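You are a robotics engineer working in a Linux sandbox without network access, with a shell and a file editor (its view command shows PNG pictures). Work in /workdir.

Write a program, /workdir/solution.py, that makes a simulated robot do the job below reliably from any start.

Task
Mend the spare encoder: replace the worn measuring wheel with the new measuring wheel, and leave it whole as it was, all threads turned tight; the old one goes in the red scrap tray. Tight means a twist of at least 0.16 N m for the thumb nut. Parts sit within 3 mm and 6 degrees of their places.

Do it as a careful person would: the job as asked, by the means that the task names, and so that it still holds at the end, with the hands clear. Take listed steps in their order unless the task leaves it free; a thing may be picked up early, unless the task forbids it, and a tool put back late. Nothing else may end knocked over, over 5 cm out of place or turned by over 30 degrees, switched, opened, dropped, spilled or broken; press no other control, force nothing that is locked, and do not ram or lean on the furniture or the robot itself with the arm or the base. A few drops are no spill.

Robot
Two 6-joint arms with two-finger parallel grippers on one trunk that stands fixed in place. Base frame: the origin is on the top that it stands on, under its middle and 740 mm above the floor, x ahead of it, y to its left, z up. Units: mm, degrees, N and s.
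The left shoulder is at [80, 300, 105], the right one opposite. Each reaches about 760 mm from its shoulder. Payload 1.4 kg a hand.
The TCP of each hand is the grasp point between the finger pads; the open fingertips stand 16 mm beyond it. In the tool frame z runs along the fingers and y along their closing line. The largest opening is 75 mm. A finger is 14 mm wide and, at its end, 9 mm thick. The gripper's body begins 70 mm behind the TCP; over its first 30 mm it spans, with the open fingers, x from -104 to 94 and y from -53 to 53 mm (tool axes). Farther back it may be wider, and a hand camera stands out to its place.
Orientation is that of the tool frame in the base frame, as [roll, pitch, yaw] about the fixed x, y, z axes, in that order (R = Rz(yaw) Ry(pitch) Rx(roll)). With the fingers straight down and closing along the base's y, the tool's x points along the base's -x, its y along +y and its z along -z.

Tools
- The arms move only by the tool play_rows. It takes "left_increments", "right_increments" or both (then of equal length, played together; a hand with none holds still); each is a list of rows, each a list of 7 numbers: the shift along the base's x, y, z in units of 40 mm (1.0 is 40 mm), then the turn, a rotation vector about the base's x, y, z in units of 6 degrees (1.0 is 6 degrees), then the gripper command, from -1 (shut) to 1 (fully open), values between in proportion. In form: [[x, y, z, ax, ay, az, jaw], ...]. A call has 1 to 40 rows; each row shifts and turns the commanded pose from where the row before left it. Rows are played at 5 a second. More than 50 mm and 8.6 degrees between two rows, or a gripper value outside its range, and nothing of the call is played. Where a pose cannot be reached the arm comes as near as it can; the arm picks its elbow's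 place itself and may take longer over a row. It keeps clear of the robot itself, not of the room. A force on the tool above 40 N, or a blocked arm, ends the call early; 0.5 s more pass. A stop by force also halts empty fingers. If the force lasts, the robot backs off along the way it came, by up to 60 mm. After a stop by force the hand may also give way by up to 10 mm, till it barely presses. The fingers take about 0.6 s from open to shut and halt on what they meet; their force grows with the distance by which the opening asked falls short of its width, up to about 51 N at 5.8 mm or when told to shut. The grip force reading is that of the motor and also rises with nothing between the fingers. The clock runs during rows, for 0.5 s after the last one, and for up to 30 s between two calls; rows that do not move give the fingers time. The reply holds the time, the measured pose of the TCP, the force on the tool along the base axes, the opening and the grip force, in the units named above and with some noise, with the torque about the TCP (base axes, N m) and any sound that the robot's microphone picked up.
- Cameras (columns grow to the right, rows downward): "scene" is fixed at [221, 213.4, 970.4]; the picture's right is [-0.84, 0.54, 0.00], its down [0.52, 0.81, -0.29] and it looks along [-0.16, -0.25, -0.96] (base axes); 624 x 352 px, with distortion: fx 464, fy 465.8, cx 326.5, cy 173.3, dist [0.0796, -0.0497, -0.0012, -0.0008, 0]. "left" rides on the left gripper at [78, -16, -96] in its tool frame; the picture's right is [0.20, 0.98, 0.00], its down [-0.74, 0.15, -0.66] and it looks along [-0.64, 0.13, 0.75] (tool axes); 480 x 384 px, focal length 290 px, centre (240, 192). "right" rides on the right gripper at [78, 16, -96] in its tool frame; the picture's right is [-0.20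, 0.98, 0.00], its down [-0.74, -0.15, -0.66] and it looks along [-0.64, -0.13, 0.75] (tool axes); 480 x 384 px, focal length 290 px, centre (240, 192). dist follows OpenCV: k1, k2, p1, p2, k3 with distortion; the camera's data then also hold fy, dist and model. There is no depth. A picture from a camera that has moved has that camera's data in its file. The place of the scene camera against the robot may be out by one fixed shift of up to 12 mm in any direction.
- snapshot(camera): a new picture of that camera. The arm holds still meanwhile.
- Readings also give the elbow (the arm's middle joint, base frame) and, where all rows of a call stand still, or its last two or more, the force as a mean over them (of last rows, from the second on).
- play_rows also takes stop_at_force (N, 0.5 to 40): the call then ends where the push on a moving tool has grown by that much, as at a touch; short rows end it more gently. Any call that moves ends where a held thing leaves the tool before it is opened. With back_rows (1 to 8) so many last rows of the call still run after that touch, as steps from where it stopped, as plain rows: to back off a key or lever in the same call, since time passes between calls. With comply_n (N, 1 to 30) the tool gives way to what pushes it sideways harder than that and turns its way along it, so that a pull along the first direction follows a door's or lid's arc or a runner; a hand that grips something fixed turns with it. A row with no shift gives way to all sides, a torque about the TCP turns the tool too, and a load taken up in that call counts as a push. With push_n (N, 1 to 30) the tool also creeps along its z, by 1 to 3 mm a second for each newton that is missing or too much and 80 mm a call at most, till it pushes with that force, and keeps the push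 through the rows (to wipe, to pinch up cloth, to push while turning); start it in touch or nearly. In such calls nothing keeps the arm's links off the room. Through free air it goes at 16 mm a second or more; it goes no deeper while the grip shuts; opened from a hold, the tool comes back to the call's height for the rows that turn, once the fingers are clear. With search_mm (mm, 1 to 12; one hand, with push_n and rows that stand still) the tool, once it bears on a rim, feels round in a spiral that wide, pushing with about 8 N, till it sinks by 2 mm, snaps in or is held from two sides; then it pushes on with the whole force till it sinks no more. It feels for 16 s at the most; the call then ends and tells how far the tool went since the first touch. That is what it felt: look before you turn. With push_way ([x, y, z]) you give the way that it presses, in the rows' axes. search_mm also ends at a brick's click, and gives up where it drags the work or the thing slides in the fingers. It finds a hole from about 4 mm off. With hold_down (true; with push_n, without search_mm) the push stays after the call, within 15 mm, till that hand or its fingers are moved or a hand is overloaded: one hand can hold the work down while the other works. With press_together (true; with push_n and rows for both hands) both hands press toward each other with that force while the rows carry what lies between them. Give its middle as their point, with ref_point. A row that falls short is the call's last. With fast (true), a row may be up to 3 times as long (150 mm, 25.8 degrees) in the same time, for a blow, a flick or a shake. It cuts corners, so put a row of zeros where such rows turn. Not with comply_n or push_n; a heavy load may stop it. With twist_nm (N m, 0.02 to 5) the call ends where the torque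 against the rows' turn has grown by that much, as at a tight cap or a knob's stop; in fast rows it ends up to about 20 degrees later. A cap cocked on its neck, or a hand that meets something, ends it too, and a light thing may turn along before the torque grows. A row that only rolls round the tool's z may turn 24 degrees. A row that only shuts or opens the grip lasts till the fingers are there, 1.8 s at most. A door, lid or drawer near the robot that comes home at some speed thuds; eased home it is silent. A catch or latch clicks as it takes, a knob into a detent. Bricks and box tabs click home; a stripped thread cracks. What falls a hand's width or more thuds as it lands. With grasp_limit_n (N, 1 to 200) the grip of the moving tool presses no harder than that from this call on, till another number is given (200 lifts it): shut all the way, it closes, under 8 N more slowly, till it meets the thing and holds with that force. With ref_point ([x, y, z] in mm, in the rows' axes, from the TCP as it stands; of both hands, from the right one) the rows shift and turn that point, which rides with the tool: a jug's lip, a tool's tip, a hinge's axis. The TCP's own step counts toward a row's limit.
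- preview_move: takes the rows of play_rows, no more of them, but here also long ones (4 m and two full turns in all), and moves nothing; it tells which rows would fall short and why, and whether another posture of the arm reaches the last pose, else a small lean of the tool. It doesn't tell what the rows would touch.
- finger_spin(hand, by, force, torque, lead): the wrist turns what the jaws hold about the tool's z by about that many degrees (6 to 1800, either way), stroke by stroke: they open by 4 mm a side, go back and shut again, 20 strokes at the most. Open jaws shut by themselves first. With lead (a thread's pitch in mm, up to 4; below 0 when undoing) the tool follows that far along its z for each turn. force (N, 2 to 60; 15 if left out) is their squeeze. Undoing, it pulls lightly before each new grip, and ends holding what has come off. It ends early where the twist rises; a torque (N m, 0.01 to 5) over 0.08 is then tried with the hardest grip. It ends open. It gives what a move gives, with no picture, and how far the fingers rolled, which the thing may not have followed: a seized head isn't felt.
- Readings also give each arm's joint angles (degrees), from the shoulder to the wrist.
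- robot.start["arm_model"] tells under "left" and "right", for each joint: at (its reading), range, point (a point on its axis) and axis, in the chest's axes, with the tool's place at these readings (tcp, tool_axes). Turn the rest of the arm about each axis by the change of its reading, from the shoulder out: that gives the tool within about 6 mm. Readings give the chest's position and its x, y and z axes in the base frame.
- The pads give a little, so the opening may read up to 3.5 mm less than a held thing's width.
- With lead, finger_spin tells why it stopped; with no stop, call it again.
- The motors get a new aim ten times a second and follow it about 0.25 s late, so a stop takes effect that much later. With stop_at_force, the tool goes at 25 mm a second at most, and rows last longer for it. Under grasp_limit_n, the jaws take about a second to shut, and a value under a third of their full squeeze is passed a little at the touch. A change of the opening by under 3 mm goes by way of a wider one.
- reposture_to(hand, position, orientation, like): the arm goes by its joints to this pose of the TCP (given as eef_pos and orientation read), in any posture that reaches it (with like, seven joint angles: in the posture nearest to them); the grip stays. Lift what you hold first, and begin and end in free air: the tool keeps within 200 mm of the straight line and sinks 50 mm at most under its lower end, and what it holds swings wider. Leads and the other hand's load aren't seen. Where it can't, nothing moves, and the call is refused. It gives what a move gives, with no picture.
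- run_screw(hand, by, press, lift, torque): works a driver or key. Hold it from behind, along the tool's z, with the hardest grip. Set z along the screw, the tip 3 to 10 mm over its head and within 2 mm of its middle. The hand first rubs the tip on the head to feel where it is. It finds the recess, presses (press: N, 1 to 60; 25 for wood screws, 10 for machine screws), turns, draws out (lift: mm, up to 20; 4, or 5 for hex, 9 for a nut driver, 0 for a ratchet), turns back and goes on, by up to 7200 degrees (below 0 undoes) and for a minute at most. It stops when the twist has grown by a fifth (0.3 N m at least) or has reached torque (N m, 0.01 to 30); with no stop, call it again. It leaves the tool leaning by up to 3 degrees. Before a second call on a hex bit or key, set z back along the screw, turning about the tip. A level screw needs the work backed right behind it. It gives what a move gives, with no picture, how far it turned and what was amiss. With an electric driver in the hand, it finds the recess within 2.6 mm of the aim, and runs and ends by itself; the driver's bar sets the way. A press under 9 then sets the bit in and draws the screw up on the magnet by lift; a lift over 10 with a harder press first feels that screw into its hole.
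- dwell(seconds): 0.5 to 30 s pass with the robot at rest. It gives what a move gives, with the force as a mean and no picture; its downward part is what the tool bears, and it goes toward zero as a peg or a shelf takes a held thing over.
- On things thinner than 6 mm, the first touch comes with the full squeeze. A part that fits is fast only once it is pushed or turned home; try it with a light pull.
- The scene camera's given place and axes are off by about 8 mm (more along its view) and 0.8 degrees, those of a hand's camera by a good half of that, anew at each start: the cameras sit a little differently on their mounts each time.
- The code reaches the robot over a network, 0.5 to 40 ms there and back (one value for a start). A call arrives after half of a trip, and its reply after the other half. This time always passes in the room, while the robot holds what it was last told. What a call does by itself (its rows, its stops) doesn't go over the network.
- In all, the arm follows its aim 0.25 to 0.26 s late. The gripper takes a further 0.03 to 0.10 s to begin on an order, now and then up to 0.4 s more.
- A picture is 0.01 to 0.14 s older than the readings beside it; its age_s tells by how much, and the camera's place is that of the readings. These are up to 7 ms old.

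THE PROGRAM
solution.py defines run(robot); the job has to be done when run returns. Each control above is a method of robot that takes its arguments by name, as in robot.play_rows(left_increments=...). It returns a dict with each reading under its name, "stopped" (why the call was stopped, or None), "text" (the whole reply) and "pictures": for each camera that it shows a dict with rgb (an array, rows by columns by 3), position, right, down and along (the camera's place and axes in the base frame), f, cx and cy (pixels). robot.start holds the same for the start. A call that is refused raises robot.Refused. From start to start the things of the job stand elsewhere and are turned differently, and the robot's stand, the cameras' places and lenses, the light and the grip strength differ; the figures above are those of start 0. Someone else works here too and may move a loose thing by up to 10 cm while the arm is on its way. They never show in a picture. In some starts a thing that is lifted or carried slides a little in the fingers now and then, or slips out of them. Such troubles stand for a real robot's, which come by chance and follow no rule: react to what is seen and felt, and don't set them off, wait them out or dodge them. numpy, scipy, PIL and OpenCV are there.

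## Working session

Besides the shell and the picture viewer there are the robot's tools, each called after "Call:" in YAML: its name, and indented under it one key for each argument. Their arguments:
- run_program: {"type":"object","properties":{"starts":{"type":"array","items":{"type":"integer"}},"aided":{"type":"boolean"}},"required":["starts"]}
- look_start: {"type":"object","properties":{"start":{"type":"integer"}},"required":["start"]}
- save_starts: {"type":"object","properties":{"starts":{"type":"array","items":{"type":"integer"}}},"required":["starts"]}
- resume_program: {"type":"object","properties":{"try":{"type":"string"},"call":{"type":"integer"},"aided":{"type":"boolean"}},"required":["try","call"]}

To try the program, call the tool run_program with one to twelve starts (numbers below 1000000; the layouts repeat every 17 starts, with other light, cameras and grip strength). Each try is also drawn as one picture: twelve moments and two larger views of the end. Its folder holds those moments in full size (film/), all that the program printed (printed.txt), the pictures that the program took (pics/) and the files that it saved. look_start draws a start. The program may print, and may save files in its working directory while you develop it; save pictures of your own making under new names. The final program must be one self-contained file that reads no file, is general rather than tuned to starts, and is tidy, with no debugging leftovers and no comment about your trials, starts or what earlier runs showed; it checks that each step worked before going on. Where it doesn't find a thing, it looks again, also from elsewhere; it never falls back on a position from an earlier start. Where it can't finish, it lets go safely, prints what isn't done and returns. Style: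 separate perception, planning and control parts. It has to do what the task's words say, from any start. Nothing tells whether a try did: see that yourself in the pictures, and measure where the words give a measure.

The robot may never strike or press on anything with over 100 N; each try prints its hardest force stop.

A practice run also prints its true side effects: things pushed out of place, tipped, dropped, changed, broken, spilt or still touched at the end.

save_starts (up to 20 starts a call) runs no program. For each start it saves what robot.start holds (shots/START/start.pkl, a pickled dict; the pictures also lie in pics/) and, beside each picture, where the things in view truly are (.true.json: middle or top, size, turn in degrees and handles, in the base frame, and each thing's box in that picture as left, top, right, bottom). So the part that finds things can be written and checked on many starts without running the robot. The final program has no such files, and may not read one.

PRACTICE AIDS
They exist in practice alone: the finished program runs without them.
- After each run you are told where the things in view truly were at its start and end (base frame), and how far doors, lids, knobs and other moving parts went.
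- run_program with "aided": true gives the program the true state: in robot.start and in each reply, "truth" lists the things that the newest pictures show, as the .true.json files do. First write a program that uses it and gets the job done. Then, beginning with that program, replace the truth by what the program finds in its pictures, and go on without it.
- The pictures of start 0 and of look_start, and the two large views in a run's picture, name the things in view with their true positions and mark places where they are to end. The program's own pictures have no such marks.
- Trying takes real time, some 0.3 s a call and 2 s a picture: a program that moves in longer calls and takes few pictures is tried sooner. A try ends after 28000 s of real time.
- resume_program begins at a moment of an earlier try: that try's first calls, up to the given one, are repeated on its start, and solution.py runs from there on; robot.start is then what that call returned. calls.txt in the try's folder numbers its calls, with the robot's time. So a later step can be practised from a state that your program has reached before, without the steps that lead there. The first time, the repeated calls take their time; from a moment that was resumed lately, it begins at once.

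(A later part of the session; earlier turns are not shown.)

```bash
cd /workdir; cat src/e_planning.py src/f_control.py
```

```text
# =====================================================================================
# Planning: grips, routes and places to lay things down
# =====================================================================================

FULL_OPENING, SHUT = 75.0, 0.0
LOW_TRAVEL = 45.0                       # least height of the fingertips or the load on the way
LEAST_GAP, AMPLE_GAP = -15.0, 20.0      # as the generous balls below measure it
MOST_LEAN = 45.0
OTHER_LEANS = (-10.0, 22.0, 38.0)       # for places near an arm's foot, far from it, or beside something tall
PULL, HOOK_RADIUS, HOOK_OPENING = 45.0, 23.0, 2.0   # for drawing a wheel out of a corner by the groove round its hub
TABLE_BACK = -55.0
PACES = ((1, 1), (0.4, 1), (2.5, 1), (1, 0.3), (1, 3), (0.4, 3), (2.5, 0.3))    # of swing and roll: early under 1

# Balls (x, y, z, radius) that fill a finger, y counted from its pad, and one half of the gripper, camera and wrist.
FINGER_BALLS = [(0, 3, 8, 8), (-4, -1, -18, 12), (-25, -1, -25, 10), (-2, 8, -36, 10), (-30, -4, -50, 25)]
GRIPPER_BALLS = [(-80, 28, -90, 25), (-52, 0, -90, 25), (-25, 28, -90, 25),
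                 (-45, 0, -150, 35), (-45, 0, -240, 60), (78, 12, -96, 22)]
WRIST, MOTOR_OFFSET, MOTOR_RADIUS = (-45, 0, -165), 55.0, 45.0      # this motor does not roll with the gripper
BODY_CORNERS = list(product((-104, 94), (-53, 53), (-70,)))


def opening_for(width):
    return min(width + 16, FULL_OPENING)


def lowest_tip(tool, opening=0.0):
    return carry(tool, list(product((-7, 7), (-opening / 2, opening / 2), (FINGER_REACH,))))[:, 2].min()


def pads_at(height, lean):
    """The tool's pose, at heading 0, with the middle of its pads at this height over the origin."""
    return tool_pose((0, 0, height), 0, lean) @ pose((0, 0, -PAD_MIDDLE))


def stance_for(part, lean):
    """The tool's pose, at heading 0, for holding an upright part whose underside is at the origin."""
    return pads_at(part.tip_height - lowest_tip(pads_at(0, lean)), lean)


def stance_with(hold):
    """The tool's pose, at heading 0, that keeps a held part upright at the origin."""
    return pose(turn=(0, 0, -heading_of(inverse(hold)))) @ inverse(hold)


def tool_at(place, heading, stance):
    return pose(place, (0, 0, heading)) @ stance


def square_heading(heading, flat):
    """The nearest heading at which the pads lie parallel to a hexagon with a flat facing this way."""
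    return heading + wrapped(flat - 90 - heading, 60)


def upright_grips(part, place, natural, flat=None):
    """(cost, tool) for taking an upright part.  A wheel sits best with the pads parallel to a flat of its bore."""
    for lean, turn in product((part.grip_lean, *OTHER_LEANS), range(-120, 121, 15)):
        heading = turn + (natural if flat is None else square_heading(natural, flat))
        askew = 0 if flat is None else abs(square_heading(heading, flat) - heading)
        cost = 0 if lean == part.grip_lean else max(11, 0.35 * lean)
        yield cost + 0.3 * askew, tool_at(place, heading, stance_for(part, lean))


def tumbled_grips(part, found):
    """(cost, tool) for taking a part that has any pose, so that it can be turned the right way up."""
    width, tilt, (_, foot, top) = part.width_when(found), tilt_of(found), max(part.solids)
    across = direction(bearing(found[:3, 2]) + 90) @ found[:3, :3]
    level = found @ pose(turn=(0, 0, bearing(across) - 90))         # the same pose with its y level
    floor = part.lowest(found)
    for lean in part.grip_lean + np.arange(-185, 175, 5.0):
        if abs(abs(lean) - tilt) > MOST_LEAN or tilt < 45 < abs(lean):
            continue
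        stance = stance_for(part, lean) if tilt < 45 else pads_at((foot + top) / 2, lean)
        to_turn = abs(wrapped(lean, 180) if part.either_way_up else lean)
        cost = 0.4 * max(0, to_turn - (10 if part.either_way_up else part.tipping_angle)) + 4 * (lean != part.grip_lean)
        for roll in range(0, 360, 15):
            tool = level @ pose(turn=(0, 0, roll)) @ stance
            tool = raised(tool, max(0, floor + 1.3 - lowest_tip(tool, width)))
            slope, sway = 180 - tilt_of(tool), abs(np.degrees(np.arcsin(tool[2, 1])))
            if slope <= MOST_LEAN and sway < 12:
                yield cost + 0.1 * slope + 0.4 * sway, tool


def lay_down_poses(part, hold, place, natural):
    """(cost, tool) for laying down what is held, as nearly upright as the hand can turn it."""
    upright = stance_with(hold)
    wanted = wrapped(lean_of(upright), 180) if part.either_way_up else lean_of(upright)
    for lean in {float(np.clip(wanted, -limit, limit)) for limit in (MOST_LEAN, 40, 35, 25, 10)}:
        attitude = nudged(upright, turn=(0, lean_of(upright) - lean, 0)) @ hold
        stance = part.set_on(np.zeros(3), attitude) @ inverse(hold)
        for turn in range(-105, 106, 15):
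            yield 0.5 * abs(wanted - lean), tool_at(place, natural + turn, stance)


def hand_balls(tool, foot, opening=FULL_OPENING):
    """The centres and radii of balls that fill the hand of an arm with this foot."""
    half = np.vstack([np.add(FINGER_BALLS, (0, opening / 2, 0, 0)), GRIPPER_BALLS])
    balls, wrist, axis = np.vstack([half, half * [1, -1, 1, 1]]), carry(tool, WRIST), tool[:3, 2]
    outward = np.cross(axis, np.cross(direction(bearing(wrist - foot)), axis))
    motor = wrist + MOTOR_OFFSET * outward / length(outward)
    return np.vstack([carry(tool, balls[:, :3]), motor]), np.r_[balls[:, 3], MOTOR_RADIUS]


def extent_of(tool, foot):
    """How far the hand stands out ahead and to its side of the origin."""
    centres, radii = hand_balls(tool, foot)
    return (centres[:, :2] * [1, np.sign(tool[1, 3])] + radii[:, None]).max(0)


class Layout:
    """What is known about where things are, in the frame in which the encoder was first seen."""

    def __init__(self, feet, rest_extent):
        self.feet, self.origin = feet, np.zeros(3)      # the arms' feet in the base frame, and that frame's place
        self.bounds = rest_extent + (30, 50)            # the room is known to be free only as far as the hands rest
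        self.encoder, self.room = None, None
        self.places = {}
        self.ruled_out = []                             # places where a thing was sought in vain
        self.tumbled = set()                            # parts that may not be upright
        self.laid = set()                               # parts that lie where a hand has set them down
        self.failed_grips = []

    def settle_on(self, encoder, room):
        self.encoder, self.room = encoder, room
        self.places = {part: self.on_axis(part.seat) for part in (WORN_WHEEL, WASHER, NUT)}

    def foot(self, side):
        return self.feet[side] + self.origin

    def outward(self, side, place):
        """The heading at which an arm reaches a place most naturally."""
        return bearing(place - self.foot(side))

    def on_axis(self, height):
        return place_of(self.encoder) + [0, 0, height]

    def from_axis(self, places):
        return np.linalg.norm(np.asarray(places)[..., :2] - self.encoder[:2, 3], axis=-1)

    @property
    def shaft_flat(self):
        return bearing(self.encoder[:3, 1])

    def on_spindle(self, part):
        return part in self.places and self.from_axis(self.places[part]) < 6

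    def seated(self, part):
        return self.on_spindle(part) and self.places[part][2] < part.seat + 3

    def in_tray(self, part):
        return length((self.places[part] - self.places[TRAY])[:2]) < TRAY.radius - part.radius + 5

    @property
    def stack(self):
        """The parts on the spindle with their heights, the lowest first."""
        return sorted(((part, place[2]) for part, place in self.places.items() if self.on_spindle(part)),
                      key=lambda pair: pair[1])

    def likelihood(self, thing, fixtures_show):
        """How much a patch of the thing's colour counts in each cell of a top view: little by the robot's fixtures."""
        def distance(place):
            return np.linalg.norm(cells - place[:2], axis=-1)

        cells = TopView.GRID
        offsets = cells - self.origin[:2]
        weight = 1.0 * (np.abs(offsets) < self.bounds - 45).all(-1) * (offsets[..., 0] > TABLE_BACK + 5) * (self.from_axis(cells) > 40)
        if fixtures_show:
            weight *= np.interp(distance(self.origin), (45, 70), (0, 1)) * np.interp(offsets[..., 0], (-45, -20), (0.5, 1))
        for foot in map(self.foot, self.feet):
            beyond = np.linalg.norm(np.maximum(np.abs(cells - foot[:2]) - FOOT_PLATE_HALF, 0), axis=-1)
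            weight *= np.interp(beyond, (0, 22), (0.33 if fixtures_show else 0.5, 1)) * (distance(foot) > 55)
        if thing is not TRAY:
            for place in self.ruled_out:
                weight *= distance(place) > 20
            for other, place in self.places.items():
                weight *= other in (TRAY, thing) or distance(place) > max(other.radius, 20)
        return weight

    def fixtures(self):
        """(pose, solids) of what stands on the table for good."""
        return [(self.encoder, encoder_solids(self.stack)), (pose(self.origin), TRUNK_SOLIDS),
                *((pose(self.foot(side)), FOOT_SOLIDS) for side in self.feet)]

    def encoder_cylinders(self):
        return [(*self.encoder[:2, 3], radius, top) for radius, _, top in encoder_solids(self.stack)]

    def trunk_cylinder(self):
        return (*self.origin[:2], 40, 1000)

    def obstacles(self, part, place):
        """Upright cylinders (x, y, radius, top) to keep off when holding a part at this place."""
        rows = [self.trunk_cylinder(), (*self.encoder[:2, 3], PLATE_HALF[1], PLATE_TOP), *self.encoder_cylinders()]
        rows += [(*carry(self.encoder, (*screw, 0))[:2], 10, PLATE_TOP + 3) for screw in PLATE_SCREWS]
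        for side in self.feet:
            x, y, _ = self.foot(side)
            end = y - np.sign(y) * (FOOT_PLATE_HALF[1] - 12)
            rows += [(x, y, 60, 160), (x, y - 65 * np.sign(y), 38, 70), (x - 22, end, 14, 70), (x + 22, end, 14, 70)]
        rows += [(*spot[:2], thing.radius, spot[2] + thing.height) for thing, spot in self.places.items()
                 if thing is not part and length((spot - place)[:2]) > thing.radius]
        return rows

    def clearance(self, side, tool, obstacles, opening=FULL_OPENING):
        """The least gap between a hand and upright cylinders."""
        (centres, radii), obstacles = hand_balls(tool, self.foot(side), opening), np.array(obstacles)
        beside = np.linalg.norm(centres[:, None, :2] - obstacles[:, :2], axis=-1) - obstacles[:, 2]
        above = centres[:, None, 2] - obstacles[:, 3]
        gaps = np.where((beside > 0) & (above > 0), np.hypot(beside, above), np.maximum(beside, above))
        return float((gaps - radii[:, None]).min())

    def overreach(self, side, tool):
        """The shift by which a hand stands outside the free room."""
        ahead, aside = np.maximum(extent_of(nudged(tool, -self.origin), self.feet[side]) - self.bounds, 0)
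        return np.array([ahead, aside * np.sign(tool[1, 3]), 0])

    def ranked(self, side, part, place, opening, options):
        """Those of the (cost, tool) options for a part at this place that are safe, the best first."""
        natural, obstacles, merits = self.outward(side, place), self.obstacles(part, place), []
        for cost, tool in options:
            roll = abs(wrapped(heading_of(tool) - natural))
            too_low = carry(tool, BODY_CORNERS)[:, 2].min() < min(place[2], 0) + 4
            if roll > 110 or too_low or self.overreach(side, tool).any():
                continue
            gap = min(self.clearance(side, tool, obstacles, opening), AMPLE_GAP)
            inward = -np.degrees(np.arcsin(tool[:3, 2] @ direction(natural)))      # the wrist hardly bends that way
            misses = (difference(tool, failed) for failed in self.failed_grips)
            cost += 12 * sum(length(miss[:3]) < 30 and length(miss[3:]) < 25 for miss in misses)
            if gap > LEAST_GAP:
                merits.append((gap - cost - 0.05 * roll - max(0, inward - 10), tool))
        return [tool for _, tool in sorted(merits, key=lambda entry: -entry[0])]

    def grips(self, side, part, found, flat=None, like=None):
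        """Tool poses for taking a part that has this pose; those turned like the given one are preferred."""
        place = part.footing(found)
        natural = self.outward(side, place)
        options = upright_grips(part, place_of(found), natural, flat) if is_upright(found) else tumbled_grips(part, found)
        if like is not None:
            options = ((cost + 0.15 * max(0, length(difference(like, tool)[3:]) - 35), tool) for cost, tool in options)
        return self.ranked(side, part, place, opening_for(part.width_when(found)), options)

    def way_out(self, part, place):
        """The level direction in which a part gets farthest from all that stands round it."""
        def room(way):
            spots = place[:2] + np.outer((0.3, 0.6, 1.0), PULL * way[:2])
            gaps = np.linalg.norm(spots[:, None] - obstacles[:, :2], axis=-1) - obstacles[:, 2]
            return np.minimum(gaps.min(1), 2 * (spots[:, 0] - self.origin[0] - TABLE_BACK)).sum()

        obstacles = np.array(self.obstacles(part, place))
        return max(direction(np.arange(0.0, 360, 15)), key=room)

    def hooks(self, side, part, place, way):
        """Tool poses with the fingertips just over the groove of a wheel, on this side of its hub."""
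        options = upright_grips(part, place + HOOK_RADIUS * way, self.outward(side, place))
        return self.ranked(side, part, place, HOOK_OPENING, options)

    def put_downs(self, side, part, hold, opening, place):
        """Tool poses for laying a held part down at this place."""
        return self.ranked(side, part, place, opening, lay_down_poses(part, hold, place, self.outward(side, place)))

    def safe_height(self, place, hang):
        """Height at which a TCP with something hanging this far below it passes over a place."""
        if self.encoder is None:
            return hang + NUT.seat + NUT.height + 12
        top = max(top for _, _, top in encoder_solids(self.stack))
        return hang + float(np.interp(self.from_axis(place), (75, 145), (top + 12, LOW_TRAVEL)))

    def passable(self, side, tool, hang):
        """The pose drawn back, put aside and raised as far as it takes to pass everything."""
        tool = nudged(tool, -self.overreach(side, tool))
        while self.clearance(side, tool, [self.trunk_cylinder()]) < -5:
            tool = nudged(tool, 4 * direction(bearing(carry(tool, WRIST) - self.origin)))
        tool = raised(tool, max(0, self.safe_height(place_of(tool), hang) - tool[2, 3]))
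        while self.encoder is not None and self.clearance(side, tool, self.encoder_cylinders()) < 8:
            tool = raised(tool, 8)
        return tool

    def routes(self, side, start, target, hang):
        """Ways up from the start, round the arm's foot and down to the target, the most direct first."""
        def polar(tool):
            out, heading = place_of(tool) - foot, heading_of(tool)
            lean = difference(pose(), inverse(tool_pose((0, 0, 0), heading)) @ tool)[3:]
            return np.r_[length(out[:2]), bearing(out), wrapped(heading - bearing(out)), tool[2, 3], lean]

        foot = self.foot(side)
        first, last = polar(start), polar(target)
        count = min(30, 2 + int(max(length(place_of(target) - place_of(start)) / 25, abs(last[2] - first[2]) / 15,
                                    length(last[4:] - first[4:]) / 15)))
        lean_paces = (4 if start[2, 3] > target[2, 3] else 0.25, 0)     # low down the wrist is freest
        for lean_pace, (swing_pace, roll_pace) in product(lean_paces, PACES):
            poses = []
            for share in np.linspace(0, 1, count):
                paces = np.array([1, swing_pace, roll_pace, 1, *[lean_pace] * 3])
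                radius, swing, roll, height, *lean = first + (last - first) * share ** paces
                tool = tool_pose(foot + radius * direction(swing) + [0, 0, height], swing + roll) @ pose(turn=lean)
                poses.append(self.passable(side, tool, hang))
            yield poses + [target]

    def parking_place(self, *sides):
        """A bare place out in front of the robot, not far from the encoder, that these arms reach."""
        cells = TopView.GRID
        reaches = np.array([np.linalg.norm(cells - self.foot(side)[:2], axis=-1) for side in sides])
        room = np.min([self.room] + [np.linalg.norm(cells - spot[:2], axis=-1) - 1.4 * thing.radius
                                     for thing, spot in self.places.items()], axis=0)
        usable = (reaches.min(0) > 210) & (reaches.max(0) < 450) & (self.from_axis(cells) > 135) & (room > 35)
        usable &= (cells[..., 0] > self.origin[0] + 170) & (cells[..., 0] < self.origin[0] + self.bounds[0] - 160)
        if not usable.any():
            raise Trouble("there is no room to lay a part down")
        merit = np.where(usable, 3 * np.minimum(room, 65) - self.from_axis(cells) - 0.3 * reaches.max(0), -np.inf)
        return np.r_[cells[np.unravel_index(merit.argmax(), merit.shape)], 0.0]
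# =====================================================================================
# Control: one hand, moved in the true frame
# =====================================================================================

ROW_SHIFT, ROW_TURN, MOST_ROWS = 40.0, 6.0, 40
MOST_LEAD = np.array([10, 10, 20, 4, 4, 4])
TOUCH_LEAD = 6.0            # the arm presses with about 1 N for each mm by which the command leads
SHOULDER_HEIGHT = 105.0
BACKLASH = 10.0             # lead that friction may swallow where the way reverses


def between(start, end, shift_step, turn_step):
    """Evenly spaced poses after start, up to end."""
    change = difference(start, end)
    count = max(1, int(np.ceil(max(length(change[:3]) / shift_step, length(change[3:]) / turn_step))))
    return [nudged(start, change[:3] * k / count, change[3:] * k / count) for k in range(1, count + 1)]


class Hand:
    """An arm with its gripper and camera."""

    def __init__(self, robot, side):
        self.robot, self.side, self.reply = robot, side, robot.start
        self.foot = np.array(robot.start["arm_model"][side]["point"][0], float) * [1, 1, 0]
        self.rest = self.command = self.reading
        self.asked_opening = FULL_OPENING
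        self.mount = designed_mount(side)
        self.error, self.error_bearing = np.zeros(6), 0.0       # how far the tool truly lies from its reading
        self.lag = None                                         # how far it trails the command on its way down
        self.droop = 8.0                                        # and on its way up
        self.trail = []                                         # the routes by which it came from its rest
        self.load, self.hold = None, None                       # the part held, and its pose in the tool frame

    def read(self, name):
        return self.reply[f"{self.side}_{name}"]

    @property
    def reading(self):
        turn = Rotation.from_euler("xyz", self.read("orientation"), degrees=True).as_rotvec(degrees=True)
        return pose(self.read("eef_pos"), turn)

    @property
    def opening(self):
        return self.read("grip_width")

    @property
    def tool(self):
        return self._corrected(self.reading, 1)

    @property
    def height(self):
        return self.tool[2, 3]

    @property
    def camera(self):
        return self.tool @ self.mount

    @property
    def aim(self):
        """The commanded pose in the true frame."""
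        return self._corrected(self.command, 1)

    @property
    def carried(self):
        """The pose of the part held."""
        return self.tool @ self.hold

    @property
    def hang(self):
        """How far the fingertips or their load reach below the TCP."""
        return max(FINGER_REACH, self.height - self.load.lowest(self.carried) if self.load else 0)

    def _corrected(self, tool, sign):
        """The error added or taken off; its tilt swings round with the arm."""
        read_place = place_of(tool) - (self.error[:3] if sign < 0 else 0)
        swing = pose(turn=(0, 0, bearing(read_place - self.foot) - self.error_bearing))
        return nudged(tool, sign * self.error[:3], sign * carry(swing, self.error[3:]))

    def learn(self, true_tool):
        self.error = difference(self.reading, true_tool)
        self.error_bearing = bearing(place_of(self.reading) - self.foot)

    def look(self, with_fingers=False):
        picture = Picture(self.robot.snapshot(camera=self.side)["pictures"][self.side])
        if not with_fingers:
            cover_fingers(picture, self.mount, self.opening)
        return picture

    def _rows(self, steps):
        rows, last = [], self.command
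        for target, opening in steps:
            command = self._corrected(target, -1)
            change = difference(last, command) / ([ROW_SHIFT] * 3 + [ROW_TURN] * 3)
            rows.append([*change.round(6).tolist(), float(np.clip(2 * opening / FULL_OPENING - 1, -1, 1))])
            last = command
        return {f"{self.side}_increments": rows}, last

    def play(self, steps, **options):
        """Play (true pose, opening) rows; returns why the call was cut short, or None."""
        for first in range(0, len(steps), MOST_ROWS):
            batch = steps[first:first + MOST_ROWS]
            rows, self.command = self._rows(batch)
            self.asked_opening = batch[-1][1]
            self.reply = self.robot.play_rows(**rows, **options)
            hitch = self.reply["stopped"] or ("out of reach" if "out of reach" in self.reply["text"] else None)
            if hitch:
                self.command = self.reading
            if self.load and self.opening < self.load.grip_width - 9:
                part, self.load = self.load, None
                raise Retry(f"the {part.name} slipped out of the fingers")
            if hitch:
                return hitch
        return None

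    def _steps(self, targets, speed, opening=None):
        steps, last = [], self.aim
        for target in targets:
            steps += between(last, target, speed / 5, 8.0)
            last = target
        return [(step, self.asked_opening if opening is None else opening) for step in steps]

    def preview(self, *targets):
        """What the robot says about passing through these poses."""
        rows, _ = self._rows([(target, self.asked_opening) for target in targets])
        return self.robot.preview_move(**rows)["text"]

    def move(self, *targets, speed=120.0, **options):
        return self.play(self._steps(targets, speed), **options)

    def travel(self, route):
        self.lag = None
        self.trail.append(route)
        return self.move(*route, speed=150)

    def grip(self, opening, **options):
        return self.play([(self.aim, opening)] * 2, **options)

    def grasp(self, part, place):
        """Shut on a part that has this pose."""
        self.grip(SHUT)
        if not -6 < self.opening - part.width_when(place) < 2.5:
            self.grip(opening_for(max(part.width_when(place), self.opening)))
            raise Retry(f"the fingers missed the {part.name}")
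        self.load, self.hold = part, inverse(self.tool) @ place
        self.hold[1, 3] = 0.0

    def release(self):
        self.relax()
        self.load = None
        self.grip(opening_for(self.opening + 2))

    def _steer(self, target, shift, gain):
        """Move the command by a shift and by a share of what the tool misses the target by."""
        lead = difference(target, self.aim) + gain * difference(self.tool, target)
        lead = np.clip(lead, -MOST_LEAD, MOST_LEAD)
        lead[2] = self.aim[2, 3] + shift - target[2, 3]
        return self.move(nudged(target, lead[:3], lead[3:]))

    def settle(self, target, within=0.8, degrees=0.8, tries=5):
        """Lead the command on until friction has let the tool come to the target."""
        for _ in range(tries):
            miss = difference(self.tool, target)
            if length(miss[:2]) < within and abs(miss[2]) < 2 * within and length(miss[3:]) < degrees:
                return
            self._steer(target, 0.8 * miss[2], 0.8)

    def lower(self, line, height, step=4.0, gain=0.7):
        """Go down to a height along the vertical through a pose; tells whether something stopped the tool."""
        moving = False
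        if self.lag is None:
            self.lag = self.height - self.aim[2, 3] + BACKLASH
        while self.height > height + 0.5:
            if self.surplus > TOUCH_LEAD:
                return True
            before, drop = self.height, min(step, self.height - height)
            drop = drop if moving else max(drop, 2.0)
            if self._steer(line, -drop, gain if self.surplus < 2 else 0):
                return True
            moving = before - self.height > 0.7 * drop
            if moving:
                self.lag = self.height - self.aim[2, 3]
        return False

    @property
    def surplus(self):
        """How much farther the command has gone down than the tool has followed it."""
        return self.height - self.aim[2, 3] - (self.lag or 0)

    def relax(self):
        """Take the command back so far that the tool bears on nothing."""
        if self.surplus > 0:
            self.move(raised(self.aim, self.surplus + 1))

    def ease_off(self):
        """Lift the tool just clear of what it bears on, since fingers that scrape the table jolt the arm."""
        if self.surplus > 1.5:
            clear = self.height + 1.2
            self.relax()
            for _ in range(8):
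                if self.height > clear:
                    break
                self.move(raised(self.aim, 1.5))

    def rise(self, height, speed=50.0):
        """Go straight up to at least this height; tells whether the tool got there."""
        self.lag = None
        while self.height < height and self.aim[2, 3] - self.height < 20:
            goal = max(height + self.droop, self.aim[2, 3] + height - self.height) + 1
            if self.move(raised(self.aim, goal - self.aim[2, 3]), speed=speed):
                break
        return self.height > height - 3

    def wiggle(self, shift, roll, tilt):
        """Circle, roll and rock the load while it bears on something, to let it find its way."""
        centre, pivot = self.aim, place_of(self.aim @ self.hold)
        poses = [nudged(centre, size * shift * direction(60.0 * k),
                        size * tilt * direction(-45.0 * k) + [0, 0, size * roll * np.sin(k * np.pi / 6)], pivot)
                 for k, size in enumerate(np.interp(np.arange(25), (0, 3, 20, 24), (0, 1, 1, 0)))]
        self.play([(step, self.asked_opening) for step in poses])

    def roll_till_it_sinks(self):
        """Turn a hexagonal bore that bears on its shaft until the two match."""
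        start = self.height
        for _ in range(16):
            self.move(*self.turning(4))
            if start - self.height > 2:
                return

    def turning(self, angle, rate=8.0):
        """Poses that turn the command about the upright axis of what is held, following the thread."""
        centre = place_of(self.aim) + (place_of(self.carried) - place_of(self.tool) if self.load else 0)
        count = int(np.ceil(abs(angle) / rate))
        return [nudged(self.aim, (0, 0, PITCH * turn / 360), (0, 0, turn), centre)
                for turn in np.linspace(0, angle, count + 1)[1:]]

    def regrip(self, target, lead, opening):
        """Open, roll back to the target and shut again; returns a better lead for the next time."""
        self.load = None
        self.play([(self.aim, opening)] + self._steps([nudged(target, lead[:3], lead[3:])], 120, opening))
        lead = np.clip(lead + 0.6 * difference(self.tool, target), -MOST_LEAD, MOST_LEAD)
        self.settle(target, 2.0, 2.5, tries=2)
        self.grip(SHUT)
        return lead

    def comes_up(self):
        """Pull lightly on what is held; tells whether it followed."""
        start, before = self.aim, self.height
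        self.move(raised(start, 14), speed=25)
        print("rise", round(self.height - before, 1))  # DEBUG
        if self.height - before > 4:
            return True
        self.move(start)
        return False

    def outlines(self):
        """Point sets whose hulls hold the gripper and the arm's links."""
        cube, ball = np.array(list(product((-1, 1), repeat=3))), cylinder_points(1, -0.7, 0.7)
        shoulder, elbow = (np.add(joint, self.error[:3]) for joint in (self.foot + [0, 0, SHOULDER_HEIGHT], self.read("elbow")))
        wrist = carry(self.tool, (-45, 0, -240))
        return [carry(self.tool, cube * (140, 75, 130) + (10, 0, -110)),
                np.vstack([shoulder + 45 * ball, elbow + 60 * ball]), np.vstack([elbow + 60 * ball, wrist + 60 * ball])]
```

```bash
cd /workdir; cat src/a_geometry.py; sed -n 1,140p src/c_models.py; ls dev; ls runs | tail -8
```

```text
"""Replace the measuring wheel of the spare encoder.

The arms' readings are only roughly true, so every close move is aimed by the hand's own camera:
models of the fingers, the encoder and the loose parts are fitted to the edges in its pictures.

Parts: geometry, perception, planning, control, the job.  Units: mm, degrees, N, N m.
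"""
from dataclasses import dataclass, replace
from itertools import chain, product

import cv2
import numpy as np
from scipy.ndimage import map_coordinates
from scipy.spatial.transform import Rotation


class Trouble(Exception):
    """A step did not work and cannot be put right."""


class Retry(Exception):
    """A step did not work, but may when begun anew."""


# =====================================================================================
# Geometry: poses are 4 x 4 matrices
# =====================================================================================

def pose(position=(0, 0, 0), turn=(0, 0, 0)):
    """Pose from a position and a rotation vector."""
    matrix = np.eye(4)
    matrix[:3, :3] = Rotation.from_rotvec(np.asarray(turn, float), degrees=True).as_matrix()
    matrix[:3, 3] = position
    return matrix


def pose_from_axes(position, x, y, z):
    matrix = pose(position)
    matrix[:3, :3] = Rotation.from_matrix(np.array([x, y, z], float).T).as_matrix()
    return matrix


def inverse(matrix):
    return np.linalg.inv(matrix)


def carry(matrix, points):
    return np.asarray(points, float) @ matrix[:3, :3].T + matrix[:3, 3]


def place_of(matrix):
    return matrix[:3, 3].copy()


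def difference(start, end):
    """Shift and rotation vector, both in the outer axes, that lead from one pose to another."""
    turn = Rotation.from_matrix(end[:3, :3] @ start[:3, :3].T).as_rotvec(degrees=True)
    return np.r_[end[:3, 3] - start[:3, 3], turn]


def nudged(matrix, shift=(0, 0, 0), turn=(0, 0, 0), pivot=None):
    """The pose turned about a pivot (its own origin by default) and shifted, in the outer axes."""
    pivot = place_of(matrix) if pivot is None else np.asarray(pivot, float)
    return pose(pivot + shift, turn) @ pose(-pivot) @ matrix


def raised(matrix, height):
    return nudged(matrix, (0, 0, height))


def tool_pose(position, heading, lean=0.0):
    """Fingers down, the camera looking towards the heading; a lean swings the tips that way."""
    return pose(position, (0, 0, heading)) @ pose(turn=(0, 180 - lean, 0))


def bearing(vector):
    return float(np.degrees(np.arctan2(vector[1], vector[0])))


def direction(angle):
    angle = np.radians(angle)
    return np.stack([np.cos(angle), np.sin(angle), np.zeros_like(angle)], -1)


def heading_of(tool):
    return wrapped(bearing(tool[:3, 1]) - 90)


def lean_of(tool):
    return float(np.degrees(np.arctan2(tool[:3, 2] @ direction(heading_of(tool)), -tool[2, 2])))


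def tilt_of(matrix):
    return float(np.degrees(np.arccos(np.clip(matrix[2, 2], -1, 1))))


def is_upright(matrix):
    return tilt_of(matrix) < 7


def wrapped(angle, period=360.0):
    return (angle + period / 2) % period - period / 2


def length(vector):
    return float(np.linalg.norm(vector))


# =====================================================================================
# Perception: the shapes of the fingers, the encoder and its parts
# =====================================================================================

@dataclass(frozen=True)
class Part:
    """A turned part.  Its frame lies in the middle of its underside."""
    name: str
    colour: str
    solids: tuple           # upright cylinders: radius, foot, top
    rings: tuple            # circles that show sharply from above: radius, height, side, channel, sign
    outline: tuple          # cylinders whose outlines show from any side: radius, foot, top, channel, sign
    hollows: tuple          # dark circles on its ends: radius, height, channel
    tilts: tuple            # at which it can rest on a flat top
    seat: float             # height of its underside on the encoder
    tip_height: float       # of the fingertips above its underside, in the usual grip
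    grip_width: float
    grip_lean: float = 0.0  # leaning fingers let the arm reach higher
    hex_bore: bool = False
    either_way_up: bool = False

    @property
    def radius(self):
        return max(solid[0] for solid in self.solids)

    @property
    def height(self):
        return self.solids[-1][2]

    @property
    def tipping_angle(self):
        """The tilt from which it still falls back on its underside."""
        return float(np.degrees(np.arctan2(self.solids[0][0], self.height / 2)))

    def width_when(self, place):
        """A part that is more on its side than upright is gripped where it is widest."""
        return self.grip_width if tilt_of(place) < 45 else 2 * self.radius

    def middle(self, place):
        return carry(place, (0, 0, self.height / 2))

    def lowest(self, place):
        return min(carry(place, cylinder_points(*solid))[:, 2].min() for solid in self.solids)

    def footing(self, place):
        """The spot under its middle on the level that bears it."""
        return np.r_[self.middle(place)[:2], self.lowest(place)]

    def settled(self, found):
        """A measured pose, made exactly level if the part seems to lie on one of its ends."""
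        if is_upright(found):
            return pose(place_of(found))
        return self.set_on(self.footing(found), pose(turn=(180, 0, 0))) if tilt_of(found) > 165 else found

    def set_on(self, place, attitude):
        """The pose, turned like this one, in which the part rests on a place."""
        return nudged(attitude, place - self.footing(attitude))


@dataclass(frozen=True)
class Tray:
    name: str = "scrap tray"
    colour: str = "red"
    radius: float = 62.0
    height: float = 28.0
    floor: float = 4.0


TRAY = Tray()
NEW_WHEEL = Part("new wheel", "steel", solids=((31.5, 0.0, 12.0), (12.0, 12.0, 24.0)),
                 rings=((26.4, 11.9, "all", "light", 1), (30.4, 9.6, "near", "light", -1), (31.4, 4.8, "near", "light", 1)),
                 outline=((29.8, 0.2, 11.8, "light", 0), (11.8, 13.2, 23.7, "light", 0)),
                 hollows=((26.4, 11.9, "light"), (6.3, 24.0, "light"), (6.3, 0.0, "light")), tilts=(0, 90, 180),
                 seat=66.0, tip_height=13.1, grip_width=24.0, grip_lean=8.0, hex_bore=True)
WORN_WHEEL = replace(NEW_WHEEL, name="worn wheel", colour="dull", rings=NEW_WHEEL.rings[:1], either_way_up=True)
WASHER = Part("washer", "brass", solids=((15.0, 0.0, 10.0),),
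              rings=((14.55, 9.2, "far", "gold", -1), (14.55, 0.7, "near", "gold", -1)),
              outline=((14.1, 0.3, 9.7, "gold", -1),), hollows=((4.3, 0.0, "light"), (4.3, 10.0, "light")),
              tilts=(0, 90), seat=90.0, tip_height=1.3, grip_width=29.0, either_way_up=True)
NUT = Part("thumb nut", "black", solids=((10.0, 0.0, 8.0), (16.5, 8.0, 21.0)),
           rings=((15.5, 20.9, "far", "light", 1), (15.9, 8.1, "near", "light", 1)),
           outline=((8.8, 0.2, 6.0, "shade", 1), (15.7, 8.3, 20.8, "shade", 1)), hollows=((4.0, 0.0, "shade"),),
           tilts=(0, 39, 90, 180), seat=100.0, tip_height=6.0, grip_width=33.5)
BORE_APOTHEM = 6.0

FOOT_PLATE_HALF = (33.0, 100.0)        # of the plate under each arm
FOOT_SOLIDS = ((42.0, 0.0, 150.0),)
TRUNK_SOLIDS = ((42.0, 0.0, 40.0), (34.0, 40.0, 100.0), (22.0, 100.0, 200.0), (22.0, 200.0, 400.0))
PLATE_HALF, PLATE_TOP = (47.6, 59.6), 10.0
PLATE_SCREWS = [(38.1 * i, 50.1 * k) for i in (-1, 1) for k in (-1, 1)]
ENCODER_SOLIDS = ((37.0, 10.0, 22.0), (29.0, 22.0, 57.0), (10.0, 57.0, 66.0), (7.0, 66.0, 89.0), (4.0, 89.0, 110.0))
SHAFT_TOP, STUD_TOP = 89.0, 110.0
THREAD_START, PITCH = 107.0, 1.25      # where the nut's underside stands once it has taken the thread

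# A finger's outline as its camera sees it, in tool axes, y counted outwards from its pad.
FINGER_OUTLINE = np.array([[-57.3, 2.7, -44.7], [-7.6, -0.37, 12.06], [5.2, 0.22, 15.83],
                           [6.7, 2.58, 15.14], [6.75, 7.46, -12.42], [6.9, 20.3, -43.4]])
FINGER_REACH, PAD_MIDDLE = 16.0, 10.0


def designed_mount(side):
    """The hand camera's pose in the tool frame, as designed."""
    k = 1 if side == "left" else -1
    return pose_from_axes((78.25, -16.2 * k, -96.0), (0.2032 * k, 0.9791, 0.001),
                          (-0.7385, 0.153 * k, -0.6566), (-0.643, 0.1335 * k, 0.7543))


def finger_outlines(opening):
    return [FINGER_OUTLINE * [1, side, 1] + [0, side * opening / 2, 0] for side in (-1, 1)]


def finger_model(opening):
    edges = []
    for side, corners in zip((-1, 1), finger_outlines(opening)):
        outwards = [(0, -side, 0), (0, -side, 0), (0, 0, 1), (0, side, 0), (0, side, 0)]
        edges += [line_edge(corners[k], corners[k + 1], outwards[k], count, "light", 1, 0.3 if k == 2 else 0.15)
                  for k, count in enumerate((14, 5, 3, 7, 10))]
    return lambda eye: edges


def bore_edges():
    corners = direction(np.arange(-30.0, 331, 60)) * BORE_APOTHEM / np.cos(np.pi / 6) + [0, 0, NEW_WHEEL.height]
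    return [line_edge(corners[k], corners[k + 1], direction(60.0 * k), 5, "light", 1, 0.2) for k in range(6)]


def unhidden(edges, eye, solids):
    return [edge.only(~behind_cylinders(edge.points, eye, solids)) for edge in edges]


def encoder_solids(stack):
    """The cylinders of the encoder and of the (part, height) pairs on its spindle."""
    return [*ENCODER_SOLIDS, *((radius, foot + height, top + height)
                               for part, height in stack for radius, foot, top in part.solids)]


def part_model(part, others=()):
    return lambda eye: unhidden([ring_edge(eye, *ring) for ring in part.rings], eye, [*part.solids, *others])


def outline_model(part):
X0.pkl
X1.pkl
__pycache__
at.py
ba.py
ba2.py
ba3.py
binj.sh
breach.sh
breakaway.py
build.sh
cams.pkl
dbg.sh
drops.py
ed.py
fing.pkl
fing.py
geo.py
inject.py
kin.py
lib.py
load.py
m.py
m0.png
m1.png
m2.png
mont.py
reach.py
t1.py
t10.py
t11.py
t12.py
t2.py
t20.py
t21.py
t22.py
t23.py
t24.py
t25.py
t3.py
t30.py
t31.py
t32.py
t33.py
t34.py
t35.py
t4.py
t40.py
t41.py
t42.py
t43.py
t44.py
t45.py
t5.py
t50.py
t51.py
t52.py
t53.py
t54.py
t55.py
t56.py
t6.py
t7.py
t8.py
t9.py
tail.py
v.png
v1.png
v2.png
vis.py
washers.pkl
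z.py
031_start334
031_start351
032_start317
033_start302
033_start312
033_start313
033_start316
033_start322
```

```bash
cd /workdir; cat dev/tail.py dev/ed.py dev/dbg.sh dev/at.py; tail -60 solution.py | head -70; for s in 302 312 313 316 322; do echo == $s; ls runs/033_start$s; tail -25 runs/033_start$s/printed.txt; done
```

```text
# ---------------- development only ----------------
import pickle as _pickle, time as _time
np.set_printoptions(precision=1, suppress=True, linewidth=170)
class _Rec:
    def __init__(s, robot):
        s.r = robot; s.start = robot.start; s.log = [('start', {}, robot.start)]; s.Refused = robot.Refused; s.out = open('trace.txt', 'w')
    def __getattr__(s, n):
        f = getattr(s.r, n)
        def g(**k):
            import sys
            o = f(**k); s.log.append((n, k, o)); names = []; fr = sys._getframe(1)
            while fr and fr.f_code.co_name != 'run': names.append(fr.f_code.co_name); fr = fr.f_back
            line = f"{len(s.log)-1} {'<'.join(x for x in names if x not in ('play', 'move', '_job'))[:48]} "
            if 'left_eef_pos' in o:
                h = 'right' if 'right_increments' in k or k.get('hand') == 'right' else 'left'
                rows = k.get(h + '_increments'); d = np.sum(rows, 0)[:6] * [40, 40, 40, 6, 6, 6] if rows else ''
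                line += f"t{o['t']} {h[0]} d{d} p{o[h+'_eef_pos']} o{o[h+'_orientation']} F{o[h+'_wrist_force']} Mz{o[h+'_moment'][2]} w{o[h+'_grip_width']} g{o[h+'_grasp_force']} "
                line += ' | '.join(l for l in o['text'].split('\n') if not l.startswith(('left_', 'right_', 'chest', 't:', 'left joints', 'right joints')))
            elif n == 'snapshot':
                t = o.get('truth') or []; t = t['things'] if isinstance(t, dict) else t
                line += k['camera'] + ' ' + '; '.join(f"{x['name'][:5]} {[int(v) for v in x['centre']]} y{x['yaw']:.0f} t{x['tilt']}" for x in t if 'centre' in x and 'tray' not in x['name'])
            else: line += o['text'][:200]
            print(line, file=s.out, flush=True)
            return o
        return g
_job = run
def run(robot):
    import builtins
    rec = _Rec(robot); t0 = _time.time(); plain = builtins.print
    def both(*a, **k):
        if 'file' in k or str(a[0])[0].isupper(): plain(*a, **k)
        if 'file' not in k: plain('##', *a, file=rec.out, flush=True)
    globals()['print'] = both
    try: _job(rec)
    finally:
        _pickle.dump(rec.log, open('log.pkl', 'wb')); print('real time', round(_time.time() - t0))
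def sub(path, old, new, count=1):
    s=open(path).read(); assert s.count(old)>=1, (path, old[:60]); 
    if count==1: assert s.count(old)==1, (path, old[:60], s.count(old))
    open(path,'w').write(s.replace(old,new))
def cut(path, a, b, new):
    s=open(path).read(); i=s.index(a); k=s.index(b,i); open(path,'w').write(s[:i]+new+s[k:])
A,B,C,D,E,F,Z=['/workdir/src/'+n+'.py' for n in ('a_geometry','b_edges','c_models','d_table','e_planning','f_control','z_job')]
#!/bin/bash
# dbg.sh RUN [from-pattern] : debug lines with the number of the call before them
awk '/^[0-9]/{n=$1} /^##/{print n, substr($0,4,200)}' /workdir/runs/$1/trace.txt | grep -v "rise \|mount\|^[0-9]* fix"
"""at.py run idx idx ... : montage of the snapshots with these log indices"""
import sys,pickle,numpy as np,cv2
L=pickle.load(open(f'/workdir/runs/{sys.argv[1]}/log.pkl','rb')); tiles=[]
for a in sys.argv[2:]:
    p=a.split(':'); i=int(p[0]); n,k,o=L[i]; im=o['pictures'][k['camera']]['rgb']
    if len(p)>1:
        cx,cy,h=map(int,p[1].split(',')); s=400/(2*h)
        im=cv2.warpAffine(np.ascontiguousarray(im),np.array([[s,0,-(cx-h)*s],[0,s,-(cy-h)*s]]),(400,400),flags=cv2.INTER_CUBIC)
    t=np.zeros((400,480,3),np.uint8); 
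    if im.shape[1]>480: im=cv2.resize(im,(480,int(480*im.shape[0]/im.shape[1])))
    t[:im.shape[0],:im.shape[1]]=im; cv2.putText(t,a,(3,14),0,0.5,(0,255,0)); tiles.append(t)
c=3 if len(tiles)>2 else len(tiles)
while len(tiles)%c: tiles.append(tiles[0]*0)
cv2.imwrite('/workdir/dev/v.png',np.vstack([np.hstack(tiles[i:i+c]) for i in range(0,len(tiles),c)])[:,:,::-1])
             ("fit", job.fit, NEW_WHEEL), ("refit", job.fit, WASHER), ("tighten", job.fasten, NUT)]
    try:
        job.survey()
        while steps:
            job.persist(*steps[0][1:])
            steps.pop(0)
    except Exception as reason:     # whatever went wrong, the hands must still let go and clear off
        print(f"Stopped: {reason}.  Not done:", "; ".join(f"{verb} the {part.name}" for verb, _, part in steps))
    job.clear_off()
    if not steps:
        print("Done: the new wheel is on, the thumb nut is tight and the worn wheel is in the tray.")


# ---------------- development only ----------------
import pickle as _pickle, time as _time
np.set_printoptions(precision=1, suppress=True, linewidth=170)
class _Rec:
    def __init__(s, robot):
        s.r = robot; s.start = robot.start; s.log = [('start', {}, robot.start)]; s.Refused = robot.Refused; s.out = open('trace.txt', 'w')
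    def __getattr__(s, n):
        f = getattr(s.r, n)
        def g(**k):
            import sys
            o = f(**k); s.log.append((n, k, o)); names = []; fr = sys._getframe(1)
            while fr and fr.f_code.co_name != 'run': names.append(fr.f_code.co_name); fr = fr.f_back
            line = f"{len(s.log)-1} {'<'.join(x for x in names if x not in ('play', 'move', '_job'))[:48]} "
            if 'left_eef_pos' in o:
                h = 'right' if 'right_increments' in k or k.get('hand') == 'right' else 'left'
                rows = k.get(h + '_increments'); d = np.sum(rows, 0)[:6] * [40, 40, 40, 6, 6, 6] if rows else ''
                line += f"t{o['t']} {h[0]} d{d} p{o[h+'_eef_pos']} o{o[h+'_orientation']} F{o[h+'_wrist_force']} Mz{o[h+'_moment'][2]} w{o[h+'_grip_width']} g{o[h+'_grasp_force']} "
                line += ' | '.join(l for l in o['text'].split('\n') if not l.startswith(('left_', 'right_', 'chest', 't:', 'left joints', 'right joints')))
            elif n == 'snapshot':
                t = o.get('truth') or []; t = t['things'] if isinstance(t, dict) else t
                line += k['camera'] + ' ' + '; '.join(f"{x['name'][:5]} {[int(v) for v in x['centre']]} y{x['yaw']:.0f} t{x['tilt']}" for x in t if 'centre' in x and 'tray' not in x['name'])
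            else: line += o['text'][:200]
            print(line, file=s.out, flush=True)
            return o
        return g
_job = run
def run(robot):
    import builtins
    rec = _Rec(robot); t0 = _time.time(); plain = builtins.print
    def both(*a, **k):
        if 'file' in k or str(a[0])[0].isupper(): plain(*a, **k)
        if 'file' not in k: plain('##', *a, file=rec.out, flush=True)
    globals()['print'] = both
    try: _job(rec)
    finally:
        _pickle.dump(rec.log, open('log.pkl', 'wb')); print('real time', round(_time.time() - t0))

def _job(robot):
    job = Job(robot); job.survey(); layout = job.layout; job.visit_encoder()
    def truth(): return [(x['centre'], x['tilt']) for x in robot.snapshot(camera='left')['truth'] if x['name'].startswith('new')]
    for k in range(2):
        try:
            before = layout.places[NEW_WHEEL] - layout.origin; way = layout.way_out(NEW_WHEEL, layout.places[NEW_WHEEL])
            done = job.pull_clear(NEW_WHEEL)
            print('Pulled', done, before, way, layout.places[NEW_WHEEL] - layout.origin, truth())
        except Retry as reason: print('Failed', reason); job.withdraw()
    job.go_to_rest()
== 302
calls.txt
film
film.png
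log.pkl
pics
printed.txt
solution.py
trace.txt
Pulled True [ 15.4 149.6   0. ] [-0.7 -0.7  0. ] [ -0.8 121.8   5.1] [([6.0, 143.0, 12.0], 0)]
Failed the new wheel is not where it was
== 312
calls.txt
film
film.png
log.pkl
pics
printed.txt
solution.py
trace.txt
Pulled True [125.3 193.    0. ] [ 0.9 -0.5  0. ] [161.6 173.2  -1.4] [([143.0, 176.0, 12.0], 0)]
Pulled True [161.6 173.2  -1.4] [0.9 0.5 0. ] [181.5 194.7  -2.7] [([171.0, 189.0, 12.0], 0)]
== 313
calls.txt
film
film.png
log.pkl
pics
printed.txt
solution.py
trace.txt
Pulled True [ 31.9 167.    0. ] [-0.3 -1.   0. ] [ 15.3 127.    0.4] [([30.0, 162.0, 12.0], 0)]
Failed the new wheel is not where it was
== 316
calls.txt
film
film.png
log.pkl
pics
printed.txt
solution.py
trace.txt
Pulled True [161.5 226.    0. ] [ 1.  -0.3  0. ] [199.7 225.   -3.4] [([181.0, 230.0, 12.0], 0)]
Failed the new wheel is not where it was
== 322
calls.txt
film
film.png
log.pkl
pics
printed.txt
solution.py
trace.txt
Pulled True [ 46. 150.   0.] [-0.7 -0.7  0. ] [ 12.8 125.7   0. ] [([28.0, 131.0, 12.0], 0)]
Pulled True [ 12.8 125.7   0. ] [-1.  -0.3  0. ] [-14.1 121.2   0.5] [([6.0, 127.0, 12.0], 0)]
```

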